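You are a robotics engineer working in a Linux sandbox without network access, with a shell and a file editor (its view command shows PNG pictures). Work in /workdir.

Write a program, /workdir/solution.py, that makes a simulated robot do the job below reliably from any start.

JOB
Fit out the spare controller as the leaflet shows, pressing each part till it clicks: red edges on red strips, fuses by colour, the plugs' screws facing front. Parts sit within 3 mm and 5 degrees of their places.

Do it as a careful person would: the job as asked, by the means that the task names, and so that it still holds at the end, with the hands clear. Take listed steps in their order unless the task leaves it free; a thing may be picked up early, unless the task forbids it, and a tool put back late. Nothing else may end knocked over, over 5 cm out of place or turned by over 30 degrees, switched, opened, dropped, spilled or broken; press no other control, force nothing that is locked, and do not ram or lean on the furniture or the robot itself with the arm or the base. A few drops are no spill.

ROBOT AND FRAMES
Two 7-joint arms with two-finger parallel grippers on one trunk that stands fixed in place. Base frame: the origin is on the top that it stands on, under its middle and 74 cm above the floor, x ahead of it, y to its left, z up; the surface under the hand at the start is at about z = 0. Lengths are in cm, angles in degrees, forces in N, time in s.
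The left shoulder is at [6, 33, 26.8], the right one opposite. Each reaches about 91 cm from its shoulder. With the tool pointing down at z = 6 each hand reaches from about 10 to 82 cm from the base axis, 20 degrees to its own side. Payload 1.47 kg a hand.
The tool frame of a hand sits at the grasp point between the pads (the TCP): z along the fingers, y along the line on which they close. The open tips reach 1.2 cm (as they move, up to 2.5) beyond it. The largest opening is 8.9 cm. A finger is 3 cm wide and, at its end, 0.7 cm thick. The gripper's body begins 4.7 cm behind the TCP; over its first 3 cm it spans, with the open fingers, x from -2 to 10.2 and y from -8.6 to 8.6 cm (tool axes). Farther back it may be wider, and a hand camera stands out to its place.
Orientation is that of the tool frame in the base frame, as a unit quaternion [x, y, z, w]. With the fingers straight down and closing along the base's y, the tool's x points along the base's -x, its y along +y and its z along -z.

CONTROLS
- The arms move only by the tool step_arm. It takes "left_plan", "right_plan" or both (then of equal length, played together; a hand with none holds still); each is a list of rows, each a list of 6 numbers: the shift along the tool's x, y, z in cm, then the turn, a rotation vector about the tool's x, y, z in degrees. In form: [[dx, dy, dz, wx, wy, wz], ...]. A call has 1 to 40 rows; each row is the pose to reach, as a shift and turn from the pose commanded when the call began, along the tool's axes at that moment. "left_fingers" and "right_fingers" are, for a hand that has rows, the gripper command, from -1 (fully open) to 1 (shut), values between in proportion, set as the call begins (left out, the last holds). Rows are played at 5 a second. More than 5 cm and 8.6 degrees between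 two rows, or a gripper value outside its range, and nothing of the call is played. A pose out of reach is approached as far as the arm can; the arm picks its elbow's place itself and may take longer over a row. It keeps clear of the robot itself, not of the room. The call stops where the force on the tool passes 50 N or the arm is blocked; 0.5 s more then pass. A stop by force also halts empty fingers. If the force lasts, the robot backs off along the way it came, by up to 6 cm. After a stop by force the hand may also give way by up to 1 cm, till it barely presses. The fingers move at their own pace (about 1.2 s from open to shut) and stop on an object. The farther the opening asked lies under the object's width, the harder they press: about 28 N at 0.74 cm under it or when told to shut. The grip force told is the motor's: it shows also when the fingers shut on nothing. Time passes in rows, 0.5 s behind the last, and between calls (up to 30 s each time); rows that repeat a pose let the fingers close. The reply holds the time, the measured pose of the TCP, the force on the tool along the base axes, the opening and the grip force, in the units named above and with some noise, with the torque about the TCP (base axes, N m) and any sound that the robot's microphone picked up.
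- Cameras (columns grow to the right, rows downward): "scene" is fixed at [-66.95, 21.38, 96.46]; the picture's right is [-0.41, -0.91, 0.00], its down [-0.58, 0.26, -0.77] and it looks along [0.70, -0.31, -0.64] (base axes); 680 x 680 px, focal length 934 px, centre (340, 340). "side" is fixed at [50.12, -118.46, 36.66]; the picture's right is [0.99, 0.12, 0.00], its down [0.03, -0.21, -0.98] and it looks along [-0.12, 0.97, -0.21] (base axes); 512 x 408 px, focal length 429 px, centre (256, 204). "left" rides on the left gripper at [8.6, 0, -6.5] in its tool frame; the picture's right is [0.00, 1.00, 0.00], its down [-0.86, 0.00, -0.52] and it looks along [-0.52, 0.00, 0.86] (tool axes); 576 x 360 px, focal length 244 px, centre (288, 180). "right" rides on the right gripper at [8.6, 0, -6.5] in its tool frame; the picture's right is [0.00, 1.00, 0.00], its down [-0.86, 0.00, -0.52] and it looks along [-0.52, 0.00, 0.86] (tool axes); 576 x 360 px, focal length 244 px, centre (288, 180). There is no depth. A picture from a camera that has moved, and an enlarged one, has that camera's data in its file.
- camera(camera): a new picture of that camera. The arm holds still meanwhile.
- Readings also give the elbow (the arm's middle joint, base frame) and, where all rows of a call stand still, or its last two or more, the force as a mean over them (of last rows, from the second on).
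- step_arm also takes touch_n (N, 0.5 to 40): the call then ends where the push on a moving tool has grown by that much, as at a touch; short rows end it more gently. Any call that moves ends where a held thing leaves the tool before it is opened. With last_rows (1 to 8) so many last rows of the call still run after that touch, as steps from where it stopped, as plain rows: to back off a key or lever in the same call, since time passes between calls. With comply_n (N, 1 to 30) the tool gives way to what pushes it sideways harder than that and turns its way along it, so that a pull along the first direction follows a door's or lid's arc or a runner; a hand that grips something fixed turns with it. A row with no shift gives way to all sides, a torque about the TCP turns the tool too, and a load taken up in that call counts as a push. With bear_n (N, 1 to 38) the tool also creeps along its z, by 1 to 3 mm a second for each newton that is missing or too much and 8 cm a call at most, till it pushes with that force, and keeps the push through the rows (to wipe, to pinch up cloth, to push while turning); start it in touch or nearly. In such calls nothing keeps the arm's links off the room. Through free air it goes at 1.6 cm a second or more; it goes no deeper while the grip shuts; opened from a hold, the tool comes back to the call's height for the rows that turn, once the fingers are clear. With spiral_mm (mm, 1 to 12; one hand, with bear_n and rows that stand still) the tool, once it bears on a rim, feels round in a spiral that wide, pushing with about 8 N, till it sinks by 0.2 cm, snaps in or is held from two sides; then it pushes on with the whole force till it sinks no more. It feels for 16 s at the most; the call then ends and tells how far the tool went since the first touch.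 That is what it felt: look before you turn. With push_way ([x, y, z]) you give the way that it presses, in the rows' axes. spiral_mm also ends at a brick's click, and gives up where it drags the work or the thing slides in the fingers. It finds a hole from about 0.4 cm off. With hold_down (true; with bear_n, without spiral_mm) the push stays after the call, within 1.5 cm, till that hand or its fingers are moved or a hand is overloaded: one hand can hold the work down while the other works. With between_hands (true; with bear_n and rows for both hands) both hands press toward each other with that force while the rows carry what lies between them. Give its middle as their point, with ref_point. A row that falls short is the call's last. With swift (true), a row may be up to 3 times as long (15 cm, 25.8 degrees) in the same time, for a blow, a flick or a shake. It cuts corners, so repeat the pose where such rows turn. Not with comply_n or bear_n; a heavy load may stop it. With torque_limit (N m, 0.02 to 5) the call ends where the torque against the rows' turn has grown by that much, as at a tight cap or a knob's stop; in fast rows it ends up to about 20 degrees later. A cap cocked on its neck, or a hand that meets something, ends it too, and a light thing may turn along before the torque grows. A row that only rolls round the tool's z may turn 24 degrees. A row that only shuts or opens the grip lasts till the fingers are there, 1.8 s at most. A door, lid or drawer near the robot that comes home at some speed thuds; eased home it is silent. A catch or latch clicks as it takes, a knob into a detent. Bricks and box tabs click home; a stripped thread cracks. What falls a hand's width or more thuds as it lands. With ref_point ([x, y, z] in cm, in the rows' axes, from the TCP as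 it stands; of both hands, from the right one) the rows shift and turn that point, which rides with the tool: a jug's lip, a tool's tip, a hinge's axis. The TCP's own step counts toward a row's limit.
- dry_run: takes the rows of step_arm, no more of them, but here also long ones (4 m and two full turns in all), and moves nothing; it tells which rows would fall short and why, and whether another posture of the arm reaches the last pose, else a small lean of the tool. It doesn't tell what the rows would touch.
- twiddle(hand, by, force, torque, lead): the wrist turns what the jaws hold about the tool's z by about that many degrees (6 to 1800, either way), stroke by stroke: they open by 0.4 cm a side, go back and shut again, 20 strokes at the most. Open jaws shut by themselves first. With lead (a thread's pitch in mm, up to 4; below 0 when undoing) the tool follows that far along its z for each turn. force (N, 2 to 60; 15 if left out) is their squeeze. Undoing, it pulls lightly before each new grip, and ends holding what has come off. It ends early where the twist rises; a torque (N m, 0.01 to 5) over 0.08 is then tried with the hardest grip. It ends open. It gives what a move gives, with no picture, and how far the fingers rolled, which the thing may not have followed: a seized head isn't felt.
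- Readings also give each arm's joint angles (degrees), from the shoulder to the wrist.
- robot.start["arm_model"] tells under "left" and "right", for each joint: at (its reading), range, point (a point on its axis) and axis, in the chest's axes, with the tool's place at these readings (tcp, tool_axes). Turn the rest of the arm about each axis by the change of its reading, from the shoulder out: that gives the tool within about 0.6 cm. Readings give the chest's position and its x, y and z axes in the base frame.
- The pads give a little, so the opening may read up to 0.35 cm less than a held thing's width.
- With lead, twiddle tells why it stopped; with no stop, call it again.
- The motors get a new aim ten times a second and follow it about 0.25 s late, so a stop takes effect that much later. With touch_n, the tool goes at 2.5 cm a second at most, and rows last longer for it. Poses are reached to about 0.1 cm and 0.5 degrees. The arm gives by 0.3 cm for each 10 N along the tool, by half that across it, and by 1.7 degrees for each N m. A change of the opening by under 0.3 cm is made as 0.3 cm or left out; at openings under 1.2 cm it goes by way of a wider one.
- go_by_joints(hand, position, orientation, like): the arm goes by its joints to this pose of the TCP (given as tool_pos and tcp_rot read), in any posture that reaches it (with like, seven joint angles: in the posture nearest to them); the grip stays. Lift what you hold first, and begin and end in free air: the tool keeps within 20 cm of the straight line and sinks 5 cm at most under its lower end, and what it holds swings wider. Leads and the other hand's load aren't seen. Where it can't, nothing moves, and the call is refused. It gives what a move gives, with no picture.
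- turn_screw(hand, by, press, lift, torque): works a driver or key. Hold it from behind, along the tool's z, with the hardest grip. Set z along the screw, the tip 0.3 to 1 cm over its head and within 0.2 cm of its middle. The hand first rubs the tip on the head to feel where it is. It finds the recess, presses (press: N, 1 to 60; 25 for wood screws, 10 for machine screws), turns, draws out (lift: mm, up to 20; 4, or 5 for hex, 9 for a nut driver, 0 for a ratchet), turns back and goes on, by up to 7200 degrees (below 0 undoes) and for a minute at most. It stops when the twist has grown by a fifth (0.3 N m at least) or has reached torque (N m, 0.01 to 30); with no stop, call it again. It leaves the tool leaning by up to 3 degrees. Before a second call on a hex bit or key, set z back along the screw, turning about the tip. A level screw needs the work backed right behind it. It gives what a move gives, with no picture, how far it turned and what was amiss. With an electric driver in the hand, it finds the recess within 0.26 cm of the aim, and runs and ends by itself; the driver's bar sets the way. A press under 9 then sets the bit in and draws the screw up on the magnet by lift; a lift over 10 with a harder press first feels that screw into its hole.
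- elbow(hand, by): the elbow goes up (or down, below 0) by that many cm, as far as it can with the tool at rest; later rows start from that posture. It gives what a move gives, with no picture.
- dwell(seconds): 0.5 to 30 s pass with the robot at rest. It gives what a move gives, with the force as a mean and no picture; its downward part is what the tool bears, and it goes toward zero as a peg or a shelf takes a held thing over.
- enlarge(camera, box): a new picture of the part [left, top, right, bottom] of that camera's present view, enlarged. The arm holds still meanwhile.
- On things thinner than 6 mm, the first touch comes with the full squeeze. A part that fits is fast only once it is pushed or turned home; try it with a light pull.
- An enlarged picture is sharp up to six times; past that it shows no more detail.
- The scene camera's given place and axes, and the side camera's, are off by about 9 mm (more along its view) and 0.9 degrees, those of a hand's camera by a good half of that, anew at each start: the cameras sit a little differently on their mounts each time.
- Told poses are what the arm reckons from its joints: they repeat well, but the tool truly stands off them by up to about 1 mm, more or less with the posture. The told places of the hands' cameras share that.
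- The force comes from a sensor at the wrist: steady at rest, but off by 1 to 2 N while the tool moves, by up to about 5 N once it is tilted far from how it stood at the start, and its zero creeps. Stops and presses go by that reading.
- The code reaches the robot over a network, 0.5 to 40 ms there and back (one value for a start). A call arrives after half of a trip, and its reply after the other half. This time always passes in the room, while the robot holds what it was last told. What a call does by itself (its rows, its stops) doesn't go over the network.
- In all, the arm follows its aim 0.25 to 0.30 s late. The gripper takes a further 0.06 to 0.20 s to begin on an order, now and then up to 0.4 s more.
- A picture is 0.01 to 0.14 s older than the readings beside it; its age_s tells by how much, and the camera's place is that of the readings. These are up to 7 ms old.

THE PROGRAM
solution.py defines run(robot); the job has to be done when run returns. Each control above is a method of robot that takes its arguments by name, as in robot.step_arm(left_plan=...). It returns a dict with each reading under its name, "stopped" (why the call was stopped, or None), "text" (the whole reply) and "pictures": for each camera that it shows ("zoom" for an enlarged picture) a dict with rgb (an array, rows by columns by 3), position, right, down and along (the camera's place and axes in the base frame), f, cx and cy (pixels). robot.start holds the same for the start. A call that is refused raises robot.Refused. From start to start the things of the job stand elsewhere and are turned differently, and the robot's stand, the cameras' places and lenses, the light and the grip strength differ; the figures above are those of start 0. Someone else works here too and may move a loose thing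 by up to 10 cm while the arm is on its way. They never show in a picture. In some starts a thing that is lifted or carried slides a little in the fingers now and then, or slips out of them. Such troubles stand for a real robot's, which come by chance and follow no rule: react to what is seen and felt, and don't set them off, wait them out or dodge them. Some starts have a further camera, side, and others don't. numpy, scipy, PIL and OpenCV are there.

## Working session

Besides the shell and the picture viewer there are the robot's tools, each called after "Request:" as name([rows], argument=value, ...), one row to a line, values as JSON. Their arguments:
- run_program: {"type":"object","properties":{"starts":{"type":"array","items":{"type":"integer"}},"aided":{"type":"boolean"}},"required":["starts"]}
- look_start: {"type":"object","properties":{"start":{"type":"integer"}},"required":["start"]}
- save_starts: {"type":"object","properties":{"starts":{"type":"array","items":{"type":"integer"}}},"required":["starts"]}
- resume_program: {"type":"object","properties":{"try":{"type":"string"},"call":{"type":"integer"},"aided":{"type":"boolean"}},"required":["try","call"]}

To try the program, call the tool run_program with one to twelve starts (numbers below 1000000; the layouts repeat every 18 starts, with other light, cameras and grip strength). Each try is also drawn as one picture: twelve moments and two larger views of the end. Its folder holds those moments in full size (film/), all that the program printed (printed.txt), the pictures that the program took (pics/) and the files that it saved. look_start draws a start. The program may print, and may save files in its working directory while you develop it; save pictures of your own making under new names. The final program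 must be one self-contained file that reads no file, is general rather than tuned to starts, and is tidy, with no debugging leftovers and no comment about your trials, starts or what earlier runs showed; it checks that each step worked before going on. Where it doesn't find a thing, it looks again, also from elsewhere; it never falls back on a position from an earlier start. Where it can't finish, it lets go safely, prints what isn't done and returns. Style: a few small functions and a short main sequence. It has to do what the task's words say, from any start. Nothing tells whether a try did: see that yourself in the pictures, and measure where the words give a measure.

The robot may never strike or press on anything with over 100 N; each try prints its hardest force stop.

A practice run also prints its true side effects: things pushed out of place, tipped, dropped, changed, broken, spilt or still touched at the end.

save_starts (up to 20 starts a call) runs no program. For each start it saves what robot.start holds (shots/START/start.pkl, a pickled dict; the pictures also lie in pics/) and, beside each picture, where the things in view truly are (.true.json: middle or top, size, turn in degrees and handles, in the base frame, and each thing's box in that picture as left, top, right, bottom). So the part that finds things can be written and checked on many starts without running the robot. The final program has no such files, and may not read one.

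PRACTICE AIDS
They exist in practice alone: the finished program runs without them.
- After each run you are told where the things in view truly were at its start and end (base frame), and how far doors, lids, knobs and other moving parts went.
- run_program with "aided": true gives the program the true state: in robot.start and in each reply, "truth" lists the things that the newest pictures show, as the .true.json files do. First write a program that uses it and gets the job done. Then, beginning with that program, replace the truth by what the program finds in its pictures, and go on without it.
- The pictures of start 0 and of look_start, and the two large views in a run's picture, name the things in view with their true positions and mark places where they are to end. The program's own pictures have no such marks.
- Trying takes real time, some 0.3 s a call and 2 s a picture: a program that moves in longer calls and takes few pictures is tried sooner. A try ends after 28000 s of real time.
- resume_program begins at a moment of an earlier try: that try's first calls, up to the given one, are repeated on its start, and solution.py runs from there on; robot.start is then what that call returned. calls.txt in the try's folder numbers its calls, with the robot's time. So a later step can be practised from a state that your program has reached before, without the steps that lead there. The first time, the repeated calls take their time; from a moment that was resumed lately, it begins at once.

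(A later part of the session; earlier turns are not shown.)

```bash
cd /workdir; cat src/c_arm.py src/d_vision.py
```

```text
# ---------------------------------------------------------------- arms

LIFT = 7            # how far above a grip the hand arrives and leaves


class Chain:
    """Kinematics of one arm, for many postures at once."""

    def __init__(self, model, chest):
        self.at, self.axis = np.array(model["at"]), np.array(model["axis"])
        self.low, self.high = np.array(model["range"]).T
        self.low[1] = -75                   # leaning back further, the arm may change its posture unasked
        self.hand = np.sign(self.axis[0, 2])    # the arms are mirror images
        self.point = np.array(model["point"]) + chest
        self.tool = shift(*np.add(model["tcp"], chest))
        self.tool[:3, :3] = Rotation.from_matrix(np.transpose(model["tool_axes"])).as_matrix()

    def forward(self, postures):
        """The tool poses, and the points and axes of the joints."""
        turns = (np.atleast_2d(postures) - self.at)[:, :, None] * self.axis
        spin = Rotation.from_rotvec(turns.reshape(-1, 3), degrees=True).as_matrix().reshape(-1, 7, 3, 3)
        links = np.tile(np.eye(4), (len(spin), 7, 1, 1))
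        links[..., :3, :3], links[..., :3, 3] = spin, self.point - np.einsum("njab,jb->nja", spin, self.point)
        for joint in range(1, 7):
            links[:, joint] = links[:, joint - 1] @ links[:, joint]
        points, axes = (np.einsum("njab,jb->nja", links[..., :3, :3], v) for v in (self.point, self.axis))
        return links[:, 6] @ self.tool, points + links[..., :3, 3], axes

    def solve(self, goals, postures, relax=1.0, steps=30):
        """Damped least squares; while `relax` acts, the joints drift off their ends and the elbow keeps its swing."""
        q = np.array(postures, float)
        swing = q[:, 2].copy()
        for step in range(steps):
            tool, points, axes = self.forward(q)
            spin = Rotation.from_matrix(goals[..., :3, :3] @ tool[:, :3, :3].transpose(0, 2, 1)).as_rotvec()
            error = np.c_[(goals[..., :3, 3] - tool[:, :3, 3]) / 30, spin][..., None]
            jt = np.concatenate([np.cross(axes, tool[:, None, :3, 3] - points) / 30, axes], 2)
            j = jt.transpose(0, 2, 1)
            pull = .6 * (np.clip(q, self.low + 25, self.high - 25) - q) + np.outer(swing - q[:, 2], np.eye(7)[2]) * .1
            pull = np.radians(pull)[..., None] * relax * (step < steps - 5)
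            move = (pull + jt @ np.linalg.solve(j @ jt + 1e-3 * np.eye(6), error - j @ pull))[..., 0]
            q += np.degrees(move) / np.maximum(1, 2 * abs(move).max(1))[:, None]
            q[:, ::2] = (q[:, ::2] + 180) % 360 - 180 if relax else q[:, ::2]
            q[:, 1::2] = np.clip(q, self.low, self.high)[:, 1::2]
        return q, (norm(error[..., 0], axis=1) < 2e-3) & (self.leeway(q).min(1) > (7 if relax else 2))

    def leeway(self, postures):
        return np.minimum(postures - self.low, self.high - postures)

    def postures(self, goals):
        """Postures that reach the goals, and the number of the goal that each one reaches."""
        shapes = np.array([(0, 0, 0, 110, 0, 80, 0), (0, 0, 0, 110, 75, 50, 0), (-40, -20, 45, 150, 35, 50, 0),
                           (-75, -15, 65, 160, -148, -35, 0), (-75, 15, 80, 155, 148, -30, 0)])
        shapes = np.vstack([shapes, shapes[1:] * [-1, 1, -1, 1, -1, 1, 1]])
        seeds = np.vstack([shapes + self.hand * heading(goal[:3, 3] - self.point[0]) * np.eye(7)[0] for goal in goals])
        index = np.repeat(np.arange(len(goals)), len(shapes))
        rolls = (inv(self.forward(seeds)[0]) @ np.array(goals)[index])[:, :2, :2]
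        seeds[:, 6] = self.hand * np.degrees(np.arctan2(rolls[:, 1, 0] - rolls[:, 0, 1], rolls[:, 0, 0] + rolls[:, 1, 1]))
        q, solved = self.solve(np.array(goals)[index], seeds)
        return q[solved], index[solved]

    def balls(self, postures):
        """Tool poses, and centres and radii of balls that cover the arm from the shoulder to the wrist."""
        tool, p, axes = self.forward(postures)
        spans = [(0, 2, (.2, .45, .7, .9), 7.5), (3, 4, (.15, .3, .45), 7.5), (3, 4, (.6, .8, 1), 6), (4, 6, (.35,), 6)]
        balls = [(p[:, joint] + side * reach * axes[:, joint], radius) for joint, reach, radius in ((1, 5, 7), (3, 7, 7)) for side in BOTH]
        balls += [(p[:, a] + t * (p[:, b] - p[:, a]), radius) for a, b, ts, radius in spans for t in ts]
        balls += [(p[:, 6] - 8 * tool[:, :3, 2], 5.5)]
        return tool, np.stack([centre for centre, _ in balls], 1), np.array([radius for _, radius in balls])


class Arm:
    """One arm with its gripper and camera."""

    def __init__(self, cell, side):
        self.cell, self.side = cell, side
        self.chain = Chain(cell.state["arm_model"][side], cell.state["chest position"])
        self.base = self.chain.point[0] * [1, 1, 0]
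        self.target = self.pose     # the pose last commanded, from which rows count
        self.mount = np.eye(4)      # how the camera sits off its told place
        self.balance = None         # gains that take out the camera's colour cast
        self.part = None            # what the fingers hold ...
        self.held = None            # ... and its pose in the tool frame

    def read(self, name):
        return np.array(self.cell.state[f"{self.side}_{name}"])

    @property
    def other(self):
        return next(arm for arm in self.cell.arms if arm is not self)

    @property
    def joints(self):
        return self.read("joint angles")

    @property
    def opening(self):
        return float(self.read("opening"))

    @property
    def pose(self):
        pose = shift(*self.read("tool_pos"))
        pose[:3, :3] = Rotation.from_quat(self.read("tcp_rot")).as_matrix()
        return pose

    def clearance(self, postures, obstacles, other=None, opening=None):
        """For each posture, the least distance to the obstacles, the arms' bases and the other arm (in posture `other`)."""
        tool, centres, radii = self.chain.balls(postures)
        shape = [PALM.skin(4), finger_model(opening or self.opening).skin(3.5)]
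        if self.part:
            shape.append(carry(self.held, self.part.model.hull.skin(3)))
        points = np.concatenate([carry(tool, np.vstack(shape)), centres], 1)
        pad = np.r_[np.zeros(points.shape[1] - len(radii)), radii]
        gaps = [model.distance(carry(inv(pose), points)) - pad for model, pose in obstacles]
        for arm in self.cell.arms:
            column = norm(points - np.clip(points, arm.base, arm.chain.point[0]), axis=-1) - 5.3 - pad
            gaps.append(column if arm is not self else np.delete(column, np.s_[-len(radii):-5], 1))
        gaps += [np.delete(norm(points - centres[:, [k]], axis=-1) - 6 - pad, np.s_[-len(radii):-2], 1) for k in (0, 1, 4, 5)]
        if other is not False:
            tool, centres, radii = self.other.chain.balls(self.other.joints if other is None else other)
            gaps += [norm(points - centres[:, [k]], axis=-1) - radius - pad for k, radius in enumerate(radii)]
            gaps += [model.distance(carry(inv(tool), points)) - pad for model in (PALM, finger_model(self.other.opening))]
        return np.min([gap.min(1) for gap in gaps], 0)

    def route(self, goal):
        """Postures to pass on a clear way to the goal posture, or None."""
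        start, obstacles = self.joints, self.cell.obstacles()
        ends = self.clearance([start, goal], obstacles) - .3

        def clear(a, b):
            steps = np.linspace(a, b, int(abs(b - a).max() / 4) + 3)
            margin = np.min([end + abs(steps - q).max(1) / 15 for end, q in zip(ends, (start, goal))], 0)
            return (self.clearance(steps, obstacles) > np.minimum(margin, 2)).all()

        if clear(start, goal):
            return [goal]
        spread = np.random.default_rng(0).normal(size=(240, 7)) * np.linspace(.2, 1.4, 240)[:, None]
        middles = start + np.resize([.5, .2, .8], 240)[:, None] * (goal - start)
        vias = np.clip(middles + spread * [35, 25, 15, 25, 25, 30, 50], self.chain.low + 15, self.chain.high - 15)
        vias = vias[self.clearance(vias, obstacles) > 3]
        firsts, lasts = [], []
        for via in vias[np.argsort(norm(vias - start, axis=1) + norm(vias - goal, axis=1))][:60]:
            there, on = clear(start, via), clear(via, goal)
            if there and on:
                return [via, goal]
            firsts, lasts = firsts + [via] * int(there), lasts + [via] * int(on)
        return next(([a, b, goal] for a in firsts[:6] for b in lasts[:6] if clear(a, b)), None)

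    def swing(self, posture):
        """Goes straight to a posture by the joints, in halves where the tool's way bows much. False if it ends elsewhere."""
        start = self.joints
        tools = self.chain.forward(np.linspace(start, posture, 9))[0]
        if norm((tools - np.linspace(tools[0], tools[-1], 9))[:, :3, 3], axis=1).max() < 6:
            try:
                reply = self.cell.call("go_by_joints", hand=self.side, position=tools[-1, :3, 3].tolist(), like=posture.tolist(),
                                       orientation=Rotation.from_matrix(tools[-1, :3, :3]).as_quat().tolist())
                self.target = self.pose if reply["stopped"] else tools[-1]
                self.check_hold(reply)
                if reply["stopped"]:
                    raise Trouble(f"the {self.side} arm met something on its way")
                if abs(self.joints - posture).max() > 25: dev.P('FLIP', self.side, start, posture, self.joints)  # dev
                return abs(self.joints - posture).max() < 30
            except self.cell.robot.Refused:
                dev.P('REFUSED', self.side, start, posture)  # dev
                if abs(posture - start).max() < 12:
                    return False
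        return self.swing((start + posture) / 2) and self.swing(posture)

    def travel(self, posture):
        """Goes to a posture by a clear way. False if it can't."""
        for _ in range(3):
            vias = self.route(posture)
            if vias is None:
                break
            if all(self.swing(via) for via in vias):
                return True
        return False

    def strain(self, postures):
        """How cramped postures are."""
        ends = np.maximum(0, 25 - self.chain.leeway(postures)).sum(1)
        return (abs(postures[:, 2]) + np.maximum(0, abs(postures[:, 4]) - 90) + ends * 3) / 70

    def options(self, goals, costs=0, margin=1.5, other=None, opening=None):
        """The clear ways to stand at the goals, as (cost, number of the goal, posture), the cheapest first."""
        q, index = self.chain.postures(goals)
        if not len(q):
            return []
        room = self.clearance(q, self.cell.obstacles(), other, opening)
        cost = self.strain(q) + abs(q - self.joints).max(1) / 150 + np.resize(costs, len(goals))[index] + np.maximum(0, 3 - room) / 4
        cost += self.cell.random.random(len(q)) * self.cell.setbacks
        return [(cost[k], index[k], q[k]) for k in np.argsort(cost) if room[k] > margin]

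    def can_advance(self, posture, goal, opening):
        """Whether the tool can go on from a posture to a goal close by."""
        q, solved = self.chain.solve(goal, [posture], relax=0, steps=8)
        return solved[0] and self.clearance(q, self.cell.tall, False, opening)[0] > .4

    def park(self, other=None):
        """Goes high up and near its own base, well clear of the other arm (in posture `other`). False if it can't."""
        now, shapes = self.joints, ((-48, 128, 100), (-42, 100, 120), (-35, 60, 80))
        spots = np.array([(bearing, lean, 0, elbow, 0, wrist, np.clip(now[6], -90, 90))
                          for lean, elbow, wrist in shapes for bearing in (-15, -45, 15, 0, 40, -80, -120)])
        room, away = self.clearance(spots, self.cell.obstacles(), other), abs(spots - now).max(1)
        cost = np.where(away < 3, -9, np.arange(len(spots)) * .13 + away / 100) + np.maximum(0, 10 - room) / 3
        return any(away[k] < 3 or self.travel(spots[k]) for k in np.argsort(cost + 99 * (room < .8))[:8] if room[k] > .8)

    def go(self, posture):
        """Sends the other arm out of the way and goes to a posture. False if it can't."""
        return (self.other.park(posture) or self.park() and self.other.park(posture)) and self.travel(posture)

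    def step(self, rows, **options):
        reply = self.cell.call("step_arm", **{self.side + "_plan": np.array(rows, float).tolist()}, **options)
        goal = self.target @ twist(rows[-1])
        lag = untwist(inv(goal) @ self.pose)
        if "bear_n" in options or norm(lag[:2]) > .25 or norm(lag[3:]) > 1.5:
            self.target = self.pose
        else:
            self.target = goal @ shift(0, 0, lag[2] * bool(reply["stopped"] or abs(lag[2]) > .25))
        self.check_hold(reply)
        return reply

    def move(self, goal, pace=2.5, **options):
        """Moves the tool in a straight line, by `pace` cm a row at the most. False if it doesn't get there."""
        way = untwist(inv(self.target) @ goal)
        count = int(np.clip(np.ceil(max(norm(way[:3]) / pace, norm(way[3:]) / 7)), 1, 39))
        reply = self.step([way * min(1, (k + 1) / count) for k in range(count + 1)], **options)
        return not reply["stopped"] and norm((goal - self.pose)[:3, 3]) < .3

    def line_up(self, goal):
        """Moves to a pose in free air, and nudges the tool till its sticky joints have it there."""
        self.move(goal)
        for _ in range(4):
            miss = (goal - self.pose)[:3, 3]
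            if norm(miss[:2]) > .035:
                self.move(shift(*miss * .8) @ self.target)
        self.target = self.pose

    def fingers(self, opening):
        self.step([[0] * 6], **{self.side + "_fingers": float(np.clip(1 - 2 * opening / FULL_OPENING, -1, 1))})

    def rise(self, height=LIFT):
        self.move(shift(0, 0, height) @ self.target, pace=1.5)

    def check_hold(self, reply):
        if self.part and (self.opening < .15 or "left the tool" in str(reply["stopped"])):
            part, self.part = self.part, None
            self.cell.expect(part, self.pose[:3, 3])
            raise Trouble(f"the {part.name} slipped out of the fingers")

    def enlarged(self, middle, share):
        """An enlarged picture of a share of the view's width; its middle is given in shares of the view, too."""
        frame, half = np.array(self.cell.start["pictures"][self.side]["rgb"].shape[1::-1]), np.clip(share, 1 / 6, 1) / 2
        middle = np.clip(middle, half, 1 - half)
        corners = np.r_[(middle - half) * frame, (middle + half) * frame].round().astype(int).tolist()
        return View(self.cell.call("enlarge", camera=self.side, box=corners)["pictures"]["zoom"], self)

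    def picture(self, target=None, width=None):
        """A picture from this hand; with a target, enlarged to show `width` cm round it."""
        if target is None:
            return View(self.cell.call("camera", camera=self.side)["pictures"][self.side], self)
        lens = self.cell.start["pictures"][self.side]
        x, y, depth = carry(inv(self.pose @ CAMERA @ self.mount), np.array(target, float))
        scale = lens["f"] / depth / np.array(lens["rgb"].shape[1::-1])
        return self.enlarged(.5 + scale * [x, y], width * scale[1])

    def aim(self, target, distance, elevations, bearings=range(0, 360, 30), rolls=(0,)):
        """Points the camera at a target. A bearing is the way it looks, seen from above; the first elevation is preferred.

        False if the hand can't get there.
        """
        angles = list(itertools.product(elevations, bearings, rolls))
        cameras = [shift(*target) @ turn("z", bearing + 90) @ turn("x", 90 + elevation) @ shift(0, 0, -distance) @ turn("z", roll)
                   for elevation, bearing, roll in angles]
        ways = self.options(cameras @ inv(CAMERA @ self.mount), [abs(angle[0] - elevations[0]) / 8 for angle in angles])
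        return any(self.travel(posture) for _, _, posture in ways[:8])
# ---------------------------------------------------------------- fitting models to pictures

def tone(rgb):
    """Brightness and two hues, on a log scale so that shade changes little but the first."""
    r, g, b = np.moveaxis(np.log(np.asarray(rgb, np.float32) + 12), -1, 0)
    return np.stack([(r + g + b) / 6, (r - b) * .7, g - (r + b) / 2], -1)


def colour_table():
    """How unlike (0 to 1) every RGB value is to each colour, allowing for shade and glare."""
    tones = tone(np.stack(np.meshgrid(*[np.arange(2, 256, 4)] * 3, indexing="ij"), -1))
    table = np.ones((len(PALETTE), 64, 64, 64), np.float32)
    for unlike, (name, rgb) in zip(table, PALETTE.items()):
        shades = (.55, .75, 1, 1.25) if name == "white" else (.3, .42, .55, .75, 1, 1.25)
        for shade, glare in itertools.product(shades, (0, 15) if name == "table" else (0, 15, 35, 65, 110)):
            miss = np.square((tones - tone(np.multiply(rgb, shade) + glare)) / np.float32([.2, .22, .17])).sum(-1)
            np.minimum(unlike, miss + glare / 250, out=unlike)
    return table


UNLIKE = colour_table()
LEAST_UNLIKE = UNLIKE.min(0)


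class View:
    """A picture from a hand's camera, balanced so that the bench has its usual hue."""

    def __init__(self, picture, arm):
        self.arm, self.tool = arm, arm.pose
        self.rgb, self.f = picture["rgb"], picture["f"]
        self.centre = np.array([picture["cx"], picture["cy"]]) - .5
        self.size = np.array(self.rgb.shape[1::-1])
        smooth = cv2.GaussianBlur(self.rgb.astype(np.float32), (0, 0), .7)
        if arm.balance is None:
            bench = (abs(tone(smooth) - tone(PALETTE["table"])) < [.5, .22, .13]).all(-1)
            arm.balance = PALETTE["table"] / np.median(smooth[bench], 0) if bench.any() else np.ones(3)
        self.tone = tone(smooth * arm.balance)
        self.levels = np.minimum(smooth * arm.balance / 4, 63).astype(np.uint8)
        self.told = shift(*picture["position"])
        self.told[:3, :3] = Rotation.from_matrix(np.transpose([picture[k] for k in ("right", "down", "along")])).as_matrix()

    @property
    def pose(self):
        return self.told @ self.arm.mount

    def pixels(self, points):
        """Where points given in the camera's frame show."""
        return points[..., :2] / np.maximum(points[..., 2:], .1) * self.f + self.centre

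    def project(self, points):
        return self.pixels(carry(inv(self.pose), np.asarray(points, float)))

    def rays(self, pixels):
        return np.c_[(pixels - self.centre) / self.f, np.ones(len(pixels))]

    def ground(self, pixels, height=0):
        """The points at a height that pixels show."""
        rays, origin = self.rays(pixels) @ self.pose[:3, :3].T, self.pose[:3, 3]
        return origin + rays * (height - origin[2]) / np.minimum(rays[:, 2:], -.05)

    def unlike(self, colour):
        return UNLIKE[COLOURS.index(colour)][tuple(np.moveaxis(self.levels, -1, 0))]

    def bench(self):
        """Where the bare bench shows."""
        off = self.tone - tone(PALETTE["table"])
        wooden = (off[..., 0] > -.42) & (off[..., 0] < .25) & (off[..., 1] > -.14) & (off[..., 1] < .2) & (abs(off[..., 2]) < .1)
        return ndimage.binary_opening(wooden, np.ones((3, 3)), border_value=1)

    def mask(self, colour):
        """Where a colour shows."""
        mask = self.unlike(colour) < np.minimum(.8, LEAST_UNLIKE[tuple(np.moveaxis(self.levels, -1, 0))] + .08)
        if colour not in ("black", "white"):
            mask &= norm(self.tone[..., 1:], axis=-1) > .55 * norm(tone(PALETTE[colour])[1:])
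        return mask & ~self.bench

    def lookup(self, mask, points):
        """What a mask of the picture holds where points show; False for those out of view."""
        pixels = self.project(points).reshape(len(points), -1, 2).astype(np.float32)
        return cv2.remap(np.uint8(mask), pixels, None, cv2.INTER_NEAREST).reshape(np.shape(points)[:-1]) > 0

    def likeness(self, pixels):
        """For each colour, how much more (up to 1) pixels look like it than like the bench."""
        levels = cv2.remap(self.levels, pixels.astype(np.float32), None, cv2.INTER_NEAREST)
        unlike = UNLIKE[:, levels[..., 0], levels[..., 1], levels[..., 2]]
        return (unlike[0] - unlike) * ((pixels >= 0) & (pixels < self.size - 1)).all(-1)


def cast(scene, rays):
    """Depth, colour and normal of what rays meet in a scene of (model, pose in the camera's frame)."""
    depth, colour, normal = np.full(len(rays), 1e3), np.zeros(len(rays), int), np.zeros((len(rays), 3))
    every = np.arange(len(rays))
    for model, pose in scene:
        origin, slopes = inv(pose)[:3, 3], (1 / (rays @ pose[:3, :3] + 1e-9)).astype(np.float32).T[:, :, None]
        low, high = ((side - origin).astype(np.float32).T[:, None] * slopes for side in (model.low, model.high))
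        entries = np.minimum(low, high)
        entry = entries.max(0)
        entry[(entry > np.maximum(low, high).min(0)) | (entry < 0)] = 2e3
        first = entry.argmin(1)
        hit = entry[every, first] < depth
        depth[hit], colour[hit] = entry[every, first][hit], model.colour[first[hit]]
        normal[hit] = pose[:3, :3].T[entries[:, every, first].argmax(0)[hit]]
    return depth, colour, normal


def shaded(view, colour, normal):
    """The tone expected of faces with these colours and normals."""
    light = np.where(colour > 0, .55 + .45 * abs(normal @ view.told[2, :3]), .8)
    return tone(np.array(list(PALETTE.values()), float)[colour] * light[:, None])


def outline(view, model, pose, others, spacing):
    """Visible points on a model's edges, with their pixels, the edges' normals and the expected contrast."""
    step = spacing * norm(carry(pose, model.middle)) / view.f
    points, axes = [], []
    for low, size in zip(model.low, model.high - model.low):
        for axis, (a, b) in itertools.product(range(3), itertools.product((0, 1), repeat=2)):
            count = int(size[axis] / step + .6) * (size.min() > .02)      # a label adds colour only
            along = np.outer((np.arange(count) + .5) / max(count, 1), np.eye(3)[axis])
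            points.append(low + (np.roll([0, a, b], axis) + along) * size)
            axes += [axis] * count
    points = np.vstack(points)
    seen = carry(pose, points)
    pixels = view.pixels(seen)
    across = (view.pixels(seen + .01 * pose[:3, :3].T[axes]) - pixels)[:, ::-1] * [1, -1]
    inside = (seen[:, 2] > 1) & (pixels > 4).all(1) & (pixels < view.size - 5).all(1)
    points, seen, pixels, across = points[inside], seen[inside], pixels[inside], across[inside]
    across /= norm(across, axis=1)[:, None] + 1e-9
    one, two = (cast([(model, pose), *others], view.rays(pixels + side * .25 * across)) for side in BOTH)
    differ = one[1] != two[1]
    visible = abs(np.minimum(one[0], two[0]) - seen[:, 2]) < .04 + seen[:, 2] / view.f
    visible &= differ | (abs((one[2] * two[2]).sum(1)) < .9)
    contrast = (shaded(view, *two[1:]) - shaded(view, *one[1:])) * differ[:, None]
    return points[visible], pixels[visible], across[visible], contrast[visible]


def snap(view, pixels, across, contrast, radius):
    """The picture's edges next to the expected ones, and how distinct they are. A wide search looks at coarse edges only."""
    scale = max(1, radius / 6)
    tones = cv2.GaussianBlur(view.tone, (0, 0), .7 * scale) if scale > 1 else view.tone
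    steps = np.arange(-radius - scale, radius + 1.1 * scale, scale / 2)
    lines = pixels[:, None] + steps[:, None] * across[:, None]
    profile = sum(cv2.remap(tones, np.float32(lines + side * across[:, None, ::-1] * [1, -1]), None, cv2.INTER_LINEAR,
                            borderMode=cv2.BORDER_REPLICATE) for side in (-1.5, 0, 1.5)) / 3
    slope, steps, strength = profile[:, 2:] - profile[:, :-2], steps[2:-2], norm(contrast, axis=1)[:, None]
    slope = np.where(strength > .15, (slope * contrast[:, None]).sum(2) / (strength + 1e-9), norm(slope, axis=2) * (scale == 1))
    peaks = slope[:, 1:-1] * (slope[:, 1:-1] >= slope[:, 2:]) * (slope[:, 1:-1] > slope[:, :-2])
    best, every = (peaks * np.exp(-(steps / radius) ** 2)).argmax(1), np.arange(len(pixels))
    a, b, c = (slope[every, best + k] for k in range(3))
    offset = steps[best] + scale / 4 * np.clip((a - c) / (a - 2 * b + c - 1e-9), -1, 1)
    return pixels + offset[:, None] * across, np.clip(b / .08 / scale ** .5, 0, 1) * (peaks[every, best] > .015)


def fit(sights, spread, radii=(12, 6, 3, 3), spacing=7):
    """Finds the values for which models best meet the edges in pictures.

    sights(values) lists (view, model, its pose in the camera's frame, other such models and poses).
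    The values are expected near zero, within `spread`. Also returns each sight's share of edges met.
    """
    values, prior = np.zeros(len(spread)), np.diag(1 / np.square(spread))
    for radius in radii:
        edges = []
        for view, model, pose, others in sights(values):
            points, pixels, across, contrast = outline(view, model, pose, others, spacing)
            found, weight = snap(view, pixels, across, contrast, radius) if len(points) else (pixels, np.zeros(0))
            edges.append((points, across, found, weight))

        def misses(at):
            return np.concatenate([((view.pixels(carry(pose, points)) - found) * across).sum(1)
                                   for (view, _, pose, _), (points, across, found, _) in zip(sights(at), edges)])

        miss, weight = misses(values), np.concatenate([edge[3] for edge in edges])
        slopes = np.transpose([(misses(values + 1e-4 * unit) - miss) / 1e-4 for unit in np.eye(len(values))])
        change = np.zeros(len(values))
        for _ in range(8):
            trust = weight / (1 + ((miss + slopes @ change) / (radius / 4)) ** 2) / (2 * radius)
            change = -np.linalg.solve(slopes.T @ (slopes * trust[:, None]) + prior, slopes.T @ (trust * miss) + prior @ values)
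        values = values + change
    met = np.split(weight * (abs(miss + slopes @ change) < 1.3), np.cumsum([len(edge[0]) for edge in edges])[:-1])
    return values, np.array([share.sum() / (len(share) + 5) for share in met])


def lattice(view, model, point, count, fineness):
    """A square of pixels round a point, `fineness` of them across the model, and the area (cm2) of each."""
    step = norm(model.size) / fineness
    offsets = np.stack(np.meshgrid(row(count, 1), row(count, 1)), -1)
    return view.project(point) + offsets * step * view.f / max(carry(inv(view.pose), point)[2], 1), step ** 2


def resemblance(view, model, pose, others=()):
    """The area that has the colours of a model in this pose, less the area that is bare bench; and the whole area."""
    pixels, area = lattice(view, model, carry(pose, model.middle), 72, 64)
    rays, eye = view.rays(pixels.reshape(-1, 2)), inv(view.pose)
    depth, colour, _ = cast([(model, eye @ pose)], rays)
    shown = depth < cast([(other, eye @ place) for other, place in others], rays)[0]
    return view.likeness(pixels).reshape(len(COLOURS), -1)[colour[shown], shown].sum() * area, shown.sum() * area


def guesses(view, model, rest, spot, count):
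    """The likeliest poses of a model that lies near a spot in a given way, turned any way about the vertical."""
    found, eye = [], inv(view.pose)
    middle = carry(shift(*spot[:2], 0) @ rest, model.middle)
    wide, narrow = (lattice(view, model, middle, size, 28)[0] for size in (55, 31))
    windows = np.lib.stride_tricks.sliding_window_view(view.likeness(wide), (25, 25), (1, 2))
    for angle in range(0, 360, 10):
        pose = shift(*spot[:2], 0) @ turn("z", angle) @ rest
        colour = cast([(model, eye @ pose)], view.rays(narrow.reshape(-1, 2)))[1].reshape(31, 31)
        score = windows[(colour[colour > 0], *np.nonzero(colour))].sum(0)
        down, right = np.unravel_index(score.argmax(), score.shape)
        found.append((score.max(), shift(*view.ground(wide[None, down + 15, right + 15], middle[2])[0] - middle) @ pose))
    best = []
    for _, pose in sorted(found, key=lambda guess: -guess[0]):
        if len(best) < count and all(norm(untwist(inv(pose) @ other)[3:]) > 45 for other in best):
            best.append(pose)
    return best


def settle(views, model, pose, spread, others=(), radii=(14, 7, 3, 3)):
    """Fits a model's pose to pictures, within `spread` along and about the base's axes. Also returns the share of edges met."""
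    pivot = shift(*carry(pose, model.middle))

    def moved(values):
        return pivot @ twist(values) @ inv(pivot) @ pose

    def sights(values):
        return [(view, model, inv(view.pose) @ moved(values), [(other, inv(view.pose) @ place) for other, place in others])
                for view in views]

    values, shares = fit(sights, spread, radii)
    return moved(values), shares.mean()
```

```bash
cd /workdir; cat src/e_cell.py src/f_survey.py src/g_finding.py
```

```text
# ---------------------------------------------------------------- the bench

Sighting = collections.namedtuple("Sighting", "colour place area")


class Cell:
    """The robot and what it knows of the bench."""

    def __init__(self, robot):
        self.robot, self.start, self.state = robot, robot.start, dict(robot.start)
        self.arms = [Arm(self, side) for side in ("left", "right")]
        self.parts = part_list()
        self.board = None                   # the controller's pose
        self.tall = [(MAST, np.eye(4))]     # tall things, as (model, pose)
        self.views = []                     # pictures of the whole bench
        self.sightings = []                 # patches that may be parts
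        self.clicked = False                # whether the present part was heard to click
        self.setbacks = 0                   # failed attempts at the present part; they make the plans vary
        self.random = np.random.default_rng(0)

    def call(self, name, **arguments):
        reply = getattr(self.robot, name)(**arguments)
        self.state.update(reply)
        self.clicked |= any(line.startswith("heard") and ("snap" in line or "click" in line) for line in reply["text"].splitlines())
        dev.trace(name, arguments, reply)  # dev
        return reply

    def assembly(self):
        """The controller and the parts fitted so far, as (model, pose)."""
        return [(CONTROLLER, self.board)] + [(part.model, self.board @ part.seats[0]) for part in self.parts if part.fitted]

    def obstacles(self):
        """What a travelling arm keeps clear of."""
        fitted = [(model.hull, pose) for model, pose in self.assembly()[-2:]] if self.board is not None else []
        return [(LITTER, np.eye(4)), *self.tall, *fitted]

    def expect(self, part, place):
        self.sightings.append(Sighting(part.colour, np.r_[place[:2], 1], part.area))

    def forget(self, place, reach=2):
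        self.sightings = [sighting for sighting in self.sightings if norm((sighting.place - place)[:2]) > reach]
# ---------------------------------------------------------------- looking the bench over

LOOKOUTS = [("right", 28, -30), ("left", 26, 14), ("right", 48, -26), ("left", 30, -6), ("right", 28, -48), ("left", 24, 30)]


def bare(views, points):
    """Which of the points on the bench lie bare in any of the pictures."""
    return np.any([view.lookup(ndimage.binary_opening(view.bench, np.ones((9, 9))), points) for view in views], 0)


class Relief:
    """The wall and the leaflets that lean toward it, charted in the controller's frame from where they hide the bench."""

    CORNER, CELLS = np.array([-110, -40, 0]), (220, 110, 45)

    def __init__(self, cell):
        ground = carry(cell.board, np.moveaxis(np.indices((*self.CELLS[:2], 1))[..., 0], 0, -1) + self.CORNER)
        regions = ndimage.label(bare(cell.views, ground))[0]
        bench = regions == 1 + np.bincount(regions.ravel())[1:].argmax()
        wall = np.flatnonzero(bench.sum(0) > 8).max()
        off_bases = np.all([norm(ground - arm.base, axis=-1) > 14 for arm in cell.arms], 0)
        hidden = ndimage.binary_opening(~bench & off_bases, np.ones((8, 8)))
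        hidden[:, :wall - 28] = False
        height = hidden * ndimage.maximum_filter1d(np.minimum(hidden.cumsum(1) * LEAFLET_SLOPE, LEAFLET_HEIGHT), 11, 0)
        height[:, wall + 1:] = np.inf
        self.bare, self.height = bench, height  # dev
        self.field = ndimage.distance_transform_edt(np.arange(self.CELLS[2]) >= height[..., None]) - .5

    def distance(self, points):
        return ndimage.map_coordinates(self.field, (points - self.CORNER).reshape(-1, 3).T, order=1, mode="nearest").reshape(points.shape[:-1])


def patches(view, colour):
    """The patches of a colour that have bare bench round them."""
    _, _, stats, middles = cv2.connectedComponentsWithStats(cv2.morphologyEx(np.uint8(view.mask(colour)), cv2.MORPH_CLOSE, np.ones((5, 5))))
    circle = np.array([turn("z", angle)[:3, 0] for angle in range(0, 360, 15)])
    for (*corner, width, height, count), place in zip(stats[1:], view.ground(middles[1:], 1)):
        scale = carry(inv(view.pose), place)[2] / view.f
        whole = min(corner) > 0 and (np.add(corner, (width, height)) < view.size).all()
        ring = place + circle * (2.5 + scale * max(width, height) / 2)
        if whole and .25 < count * scale ** 2 < 120 and view.lookup(view.bench, ring).mean() > .3:
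            yield Sighting(colour, place, count * scale ** 2)


def vacant(view, place):
    """Whether a picture shows nothing but bench at a place."""
    return view.lookup(view.bench, place + np.array(list(itertools.product(row(5, .5), row(5, .5), [0])))).all()


def note(cell, view):
    """Brings the sightings up to date with a picture. The white bridge may stand astride the controller."""
    cell.sightings = [old for old in cell.sightings if not vacant(view, old.place)]
    for colour in sorted({part.colour for part in cell.parts if not part.fitted}):
        known = cell.tall + cell.assembly()[:colour != "white"]
        cell.sightings += [new for new in patches(view, colour) if min(model.distance(carry(inv(pose), new.place)) for model, pose in known) > .3]


def look_out(cell, side, x, y):
    """Pictures from high above a spot: the whole view, and its quarters enlarged. No pictures if the hand can't get there."""
    arm = cell.arms[side == "right"]
    if cell.board is not None:
        arm.other.park()
    if not arm.aim((x, y, 0), 50, (90, 80, 70)):
        dev.P('lookout', side, x, y, 'no way')  # dev
        return []
    views = [arm.picture()] + [arm.enlarged(middle, .55) for middle in itertools.product((0, 1), repeat=2)]
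    [dev.keep(view, 'survey') for view in views]  # dev
    cell.views += views
    return views


def spot_controller(view):
    """The controller's pose, if the picture shows it."""
    cool = (view.tone[..., 1] < -.15) | (view.tone[..., 2] > .25)
    _, _, stats, middles = cv2.connectedComponentsWithStats(cv2.morphologyEx(np.uint8(cool), cv2.MORPH_CLOSE, np.ones((9, 9))))
    fits = [settle([view], CONTROLLER, guess, [1, 1, .1, .3, .3, 8], radii=(8, 5, 3, 3))
            for blob in 1 + np.argsort(-stats[1:, cv2.CC_STAT_AREA])[:2]
            for guess in guesses(view, CONTROLLER, np.eye(4), view.ground(middles[[blob]], PCB_TOP)[0], 2)]
    pose, share = max(fits, key=lambda result: result[1], default=(None, 0))
    return pose if share > .45 else None


def calibrate(cell):
    """Finds how the hands' cameras are mounted, and the controller's exact pose, from pictures all round it."""
    seen = []
    for arm in cell.arms:
        arm.other.park()
        outward = heading(cell.board[:3, 3] - arm.chain.point[0])
        for elevations, bearings in (((50, 60), (-100, -80, -60)), ((80, 70), (-130, -110, -90, -70)), ((55, 65), (0, 20, -20)),
                                     ((80, 70), (130, 110, 90, 70)), ((50, 60), (100, 80, 60))):
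            if not arm.aim(cell.board[:3, 3], 22, elevations, outward + np.array(bearings)):
                continue
            view = arm.picture(cell.board[:3, 3], 20)
            dev.keep(view, 'calib')  # dev
            pose, share = settle([view], CONTROLLER, cell.board, [1, 1, 1, 2, 2, 2], radii=(36, 24, 14, 8, 4, 3))
            dev.P('calib', arm.side, untwist(pose), share, cell.state['time'])  # dev
            if share > .45:
                seen.append((cell.arms.index(arm), view.told, inv(view.pose) @ pose))
    if min(sum(hand == k for hand, _, _ in seen) for k in (0, 1)) < 2:
        raise Trouble("the controller can't be seen well enough")

    def misses(values):
        *mounts, board = values.reshape(3, 6)
        errors = [untwist(inv(cell.board @ twist(board)) @ told @ twist(mounts[hand]) @ pose) for hand, told, pose in seen]
        return np.r_[np.ravel(errors / np.repeat([.05, .12], 3)), values / ([.5, .5, 1.5, .6, .6, .6] * 2 + [9, 9, .04, .06, .06, 9])]

    *mounts, board = least_squares(misses, np.zeros(18), loss="soft_l1", f_scale=2).x.reshape(3, 6)
    dev.P('resid', misses(np.r_[np.ravel(mounts), board])[:-18].reshape(-1, 6) * np.repeat([.05, .12], 3), mounts)  # dev
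    cell.board = cell.board @ twist(board)
    dev.P('board', untwist(cell.board))  # dev
    for arm, mount in zip(cell.arms, mounts):
        arm.mount = twist(mount)


def survey(cell):
    """Finds the controller and the tall things, calibrates the cameras and notes where parts may lie."""
    for arm in cell.arms:
        arm.rise(max(0, LEAFLET_HEIGHT + 13 - arm.pose[2, 3]))
    cell.tall[1:] = [(Model(box("white", 135, 0, 200, 300, 0, LEAFLET_HEIGHT)), np.eye(4))]
    lookouts, board = list(LOOKOUTS), None
    while board is None or len(lookouts) > 4:
        if not lookouts:
            raise Trouble("the controller is nowhere in view")
        for view in look_out(cell, *lookouts.pop(0))[:1]:
            board = spot_controller(view) if board is None else board
    cell.board = board
    cell.tall[1] = Relief(cell), cell.board
    calibrate(cell)
    for lookout in lookouts:
        look_out(cell, *lookout)
    cell.tall[1] = Relief(cell), cell.board
    for view in cell.views:
        note(cell, view)
# ---------------------------------------------------------------- finding a part

FAR_LOOKOUTS = [("right", 55, -45), ("left", 50, 15), ("right", 12, -12), ("left", 12, 12), ("right", 15, -62), ("left", 20, 55)]


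def recognise(view, part, spot):
    """The part's likeliest pose near a spot, as (how much speaks for it, quality from 0 to 1, pose)."""
    results = []
    for guess in [guess for rest in part.rests for guess in guesses(view, part.model, rest, spot, 4)]:
        pose, share = settle([view], part.model, guess, [.3, .3, .1, 2, 2, 8], view.arm.cell.assembly()[:1])
        alike, area = resemblance(view, part.model, pose)
        dev.P('  guess', part.name, untwist(pose).round(1), 'share %.2f alike %.2f of %.2f' % (share, alike, area))  # dev
        results.append((share ** 2 * alike, share * np.clip(alike / (area + .1) / .3, 0, 1), pose))
    return max(results, key=lambda result: result[0])


def look_at(cell, spot, elevations):
    """Brings one hand's camera over a spot, and returns that arm."""
    for arm in sorted(cell.arms, key=lambda arm: abs(norm(spot - arm.base) - 40)):
        arm.other.park()
        arm.fingers(FULL_OPENING)
        if arm.aim(spot, 24, elevations):
            return arm
    return None


def inspect(cell, part, spot):
    """The part's pose and a test for clutter round it, if it lies at the spot; otherwise None. Glare calls for a second look."""
    cell.forget(spot)
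    rivals = {other.area: other for other in reversed(cell.parts) if other.colour == part.colour and not other.fitted}
    overviews = []
    for elevations in ((85, 75, 62, 50), (58, 66, 50)):
        arm = look_at(cell, spot, elevations)
        if arm is None:
            break
        overviews.append(arm.picture(spot, 20 + part.model.size[0]))
        dev.keep(overviews[-1], 'wide', part=part.name, spot=spot)  # dev
        note(cell, overviews[-1])
        near = [patch for patch in patches(overviews[-1], part.colour) if norm(patch.place - spot) < 2.5]
        spot = max(near, key=lambda patch: patch.area).place if near else spot
        if not near and vacant(overviews[-1], spot):
            break
        view = arm.picture(spot, 1.5 + 1.5 * norm(part.model.size))
        dev.keep(view, 'part', part=part.name, spot=spot)  # dev
        (_, quality, pose), best = max(((recognise(view, rival, spot), rival) for rival in rivals.values()), key=lambda pair: pair[0][0])
        dev.P('inspect', arm.side, spot.round(1), best.name, 'quality %.2f' % quality, 't=%.0f' % cell.state['time'])  # dev
        if quality > (.5 if len(overviews) == 1 else .38):
            return (pose, clutter(overviews[0], part, pose)) if best.area == part.area else None
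    return None


def locate(cell, part):
    """Inspects the sightings of the part's colour, the likeliest first; looks the bench over again when they run out."""
    if part.left_at is not None:
        pose, part.left_at = part.left_at, None
        return pose, lambda points: False
    lookouts, passed = LOOKOUTS + FAR_LOOKOUTS, []
    for _ in range(40):
        ranked = sorted(((abs(np.log(area / part.area)) + norm(place - cell.board[:3, 3]) / 60, *place)
                         for colour, place, area in cell.sightings
                         if colour == part.colour and all(norm(place - spot) > 2 for spot in passed)))
        if ranked and ranked[0][0] < (2.2 if len(lookouts) > len(FAR_LOOKOUTS) else 3):
            passed.append(np.array(ranked[0][1:]))
            found = inspect(cell, part, passed[-1])
            if found:
                return found
        elif lookouts:
            for view in look_out(cell, *lookouts.pop(0)):
                note(cell, view)
    raise Trouble(f"the {part.name} is nowhere to be found")


def clutter(view, part, pose):
    """A test whether any of some points may lie in a thing other than the part and the controller."""
    known = np.zeros(view.bench.shape, np.uint8)
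    for corners in (carry(pose, part.model.corners), *carry(view.arm.cell.board, CONTROLLER.corners).reshape(-1, 8, 3)):
        cv2.fillConvexPoly(known, cv2.convexHull(view.project(corners).astype(np.int32)), 1)
    shade = view.unlike("table") < np.minimum(.9, view.unlike("black") - .3)
    things, white = ~view.bench & ~shade & (cv2.dilate(known, np.ones((9, 9))) == 0), view.mask("white")
    in_holder = carry(pose, part.model.corners)[:, 2].min() > .3
    layers = [(ndimage.binary_opening(things & mask, np.ones((3, 3))), height) for mask, height in ((~white, 2.6), (white, 1.3 if in_holder else 4.4))]
    return lambda points: any((view.lookup(mask, points) & (points[:, 2] < height)).any() for mask, height in layers)
```

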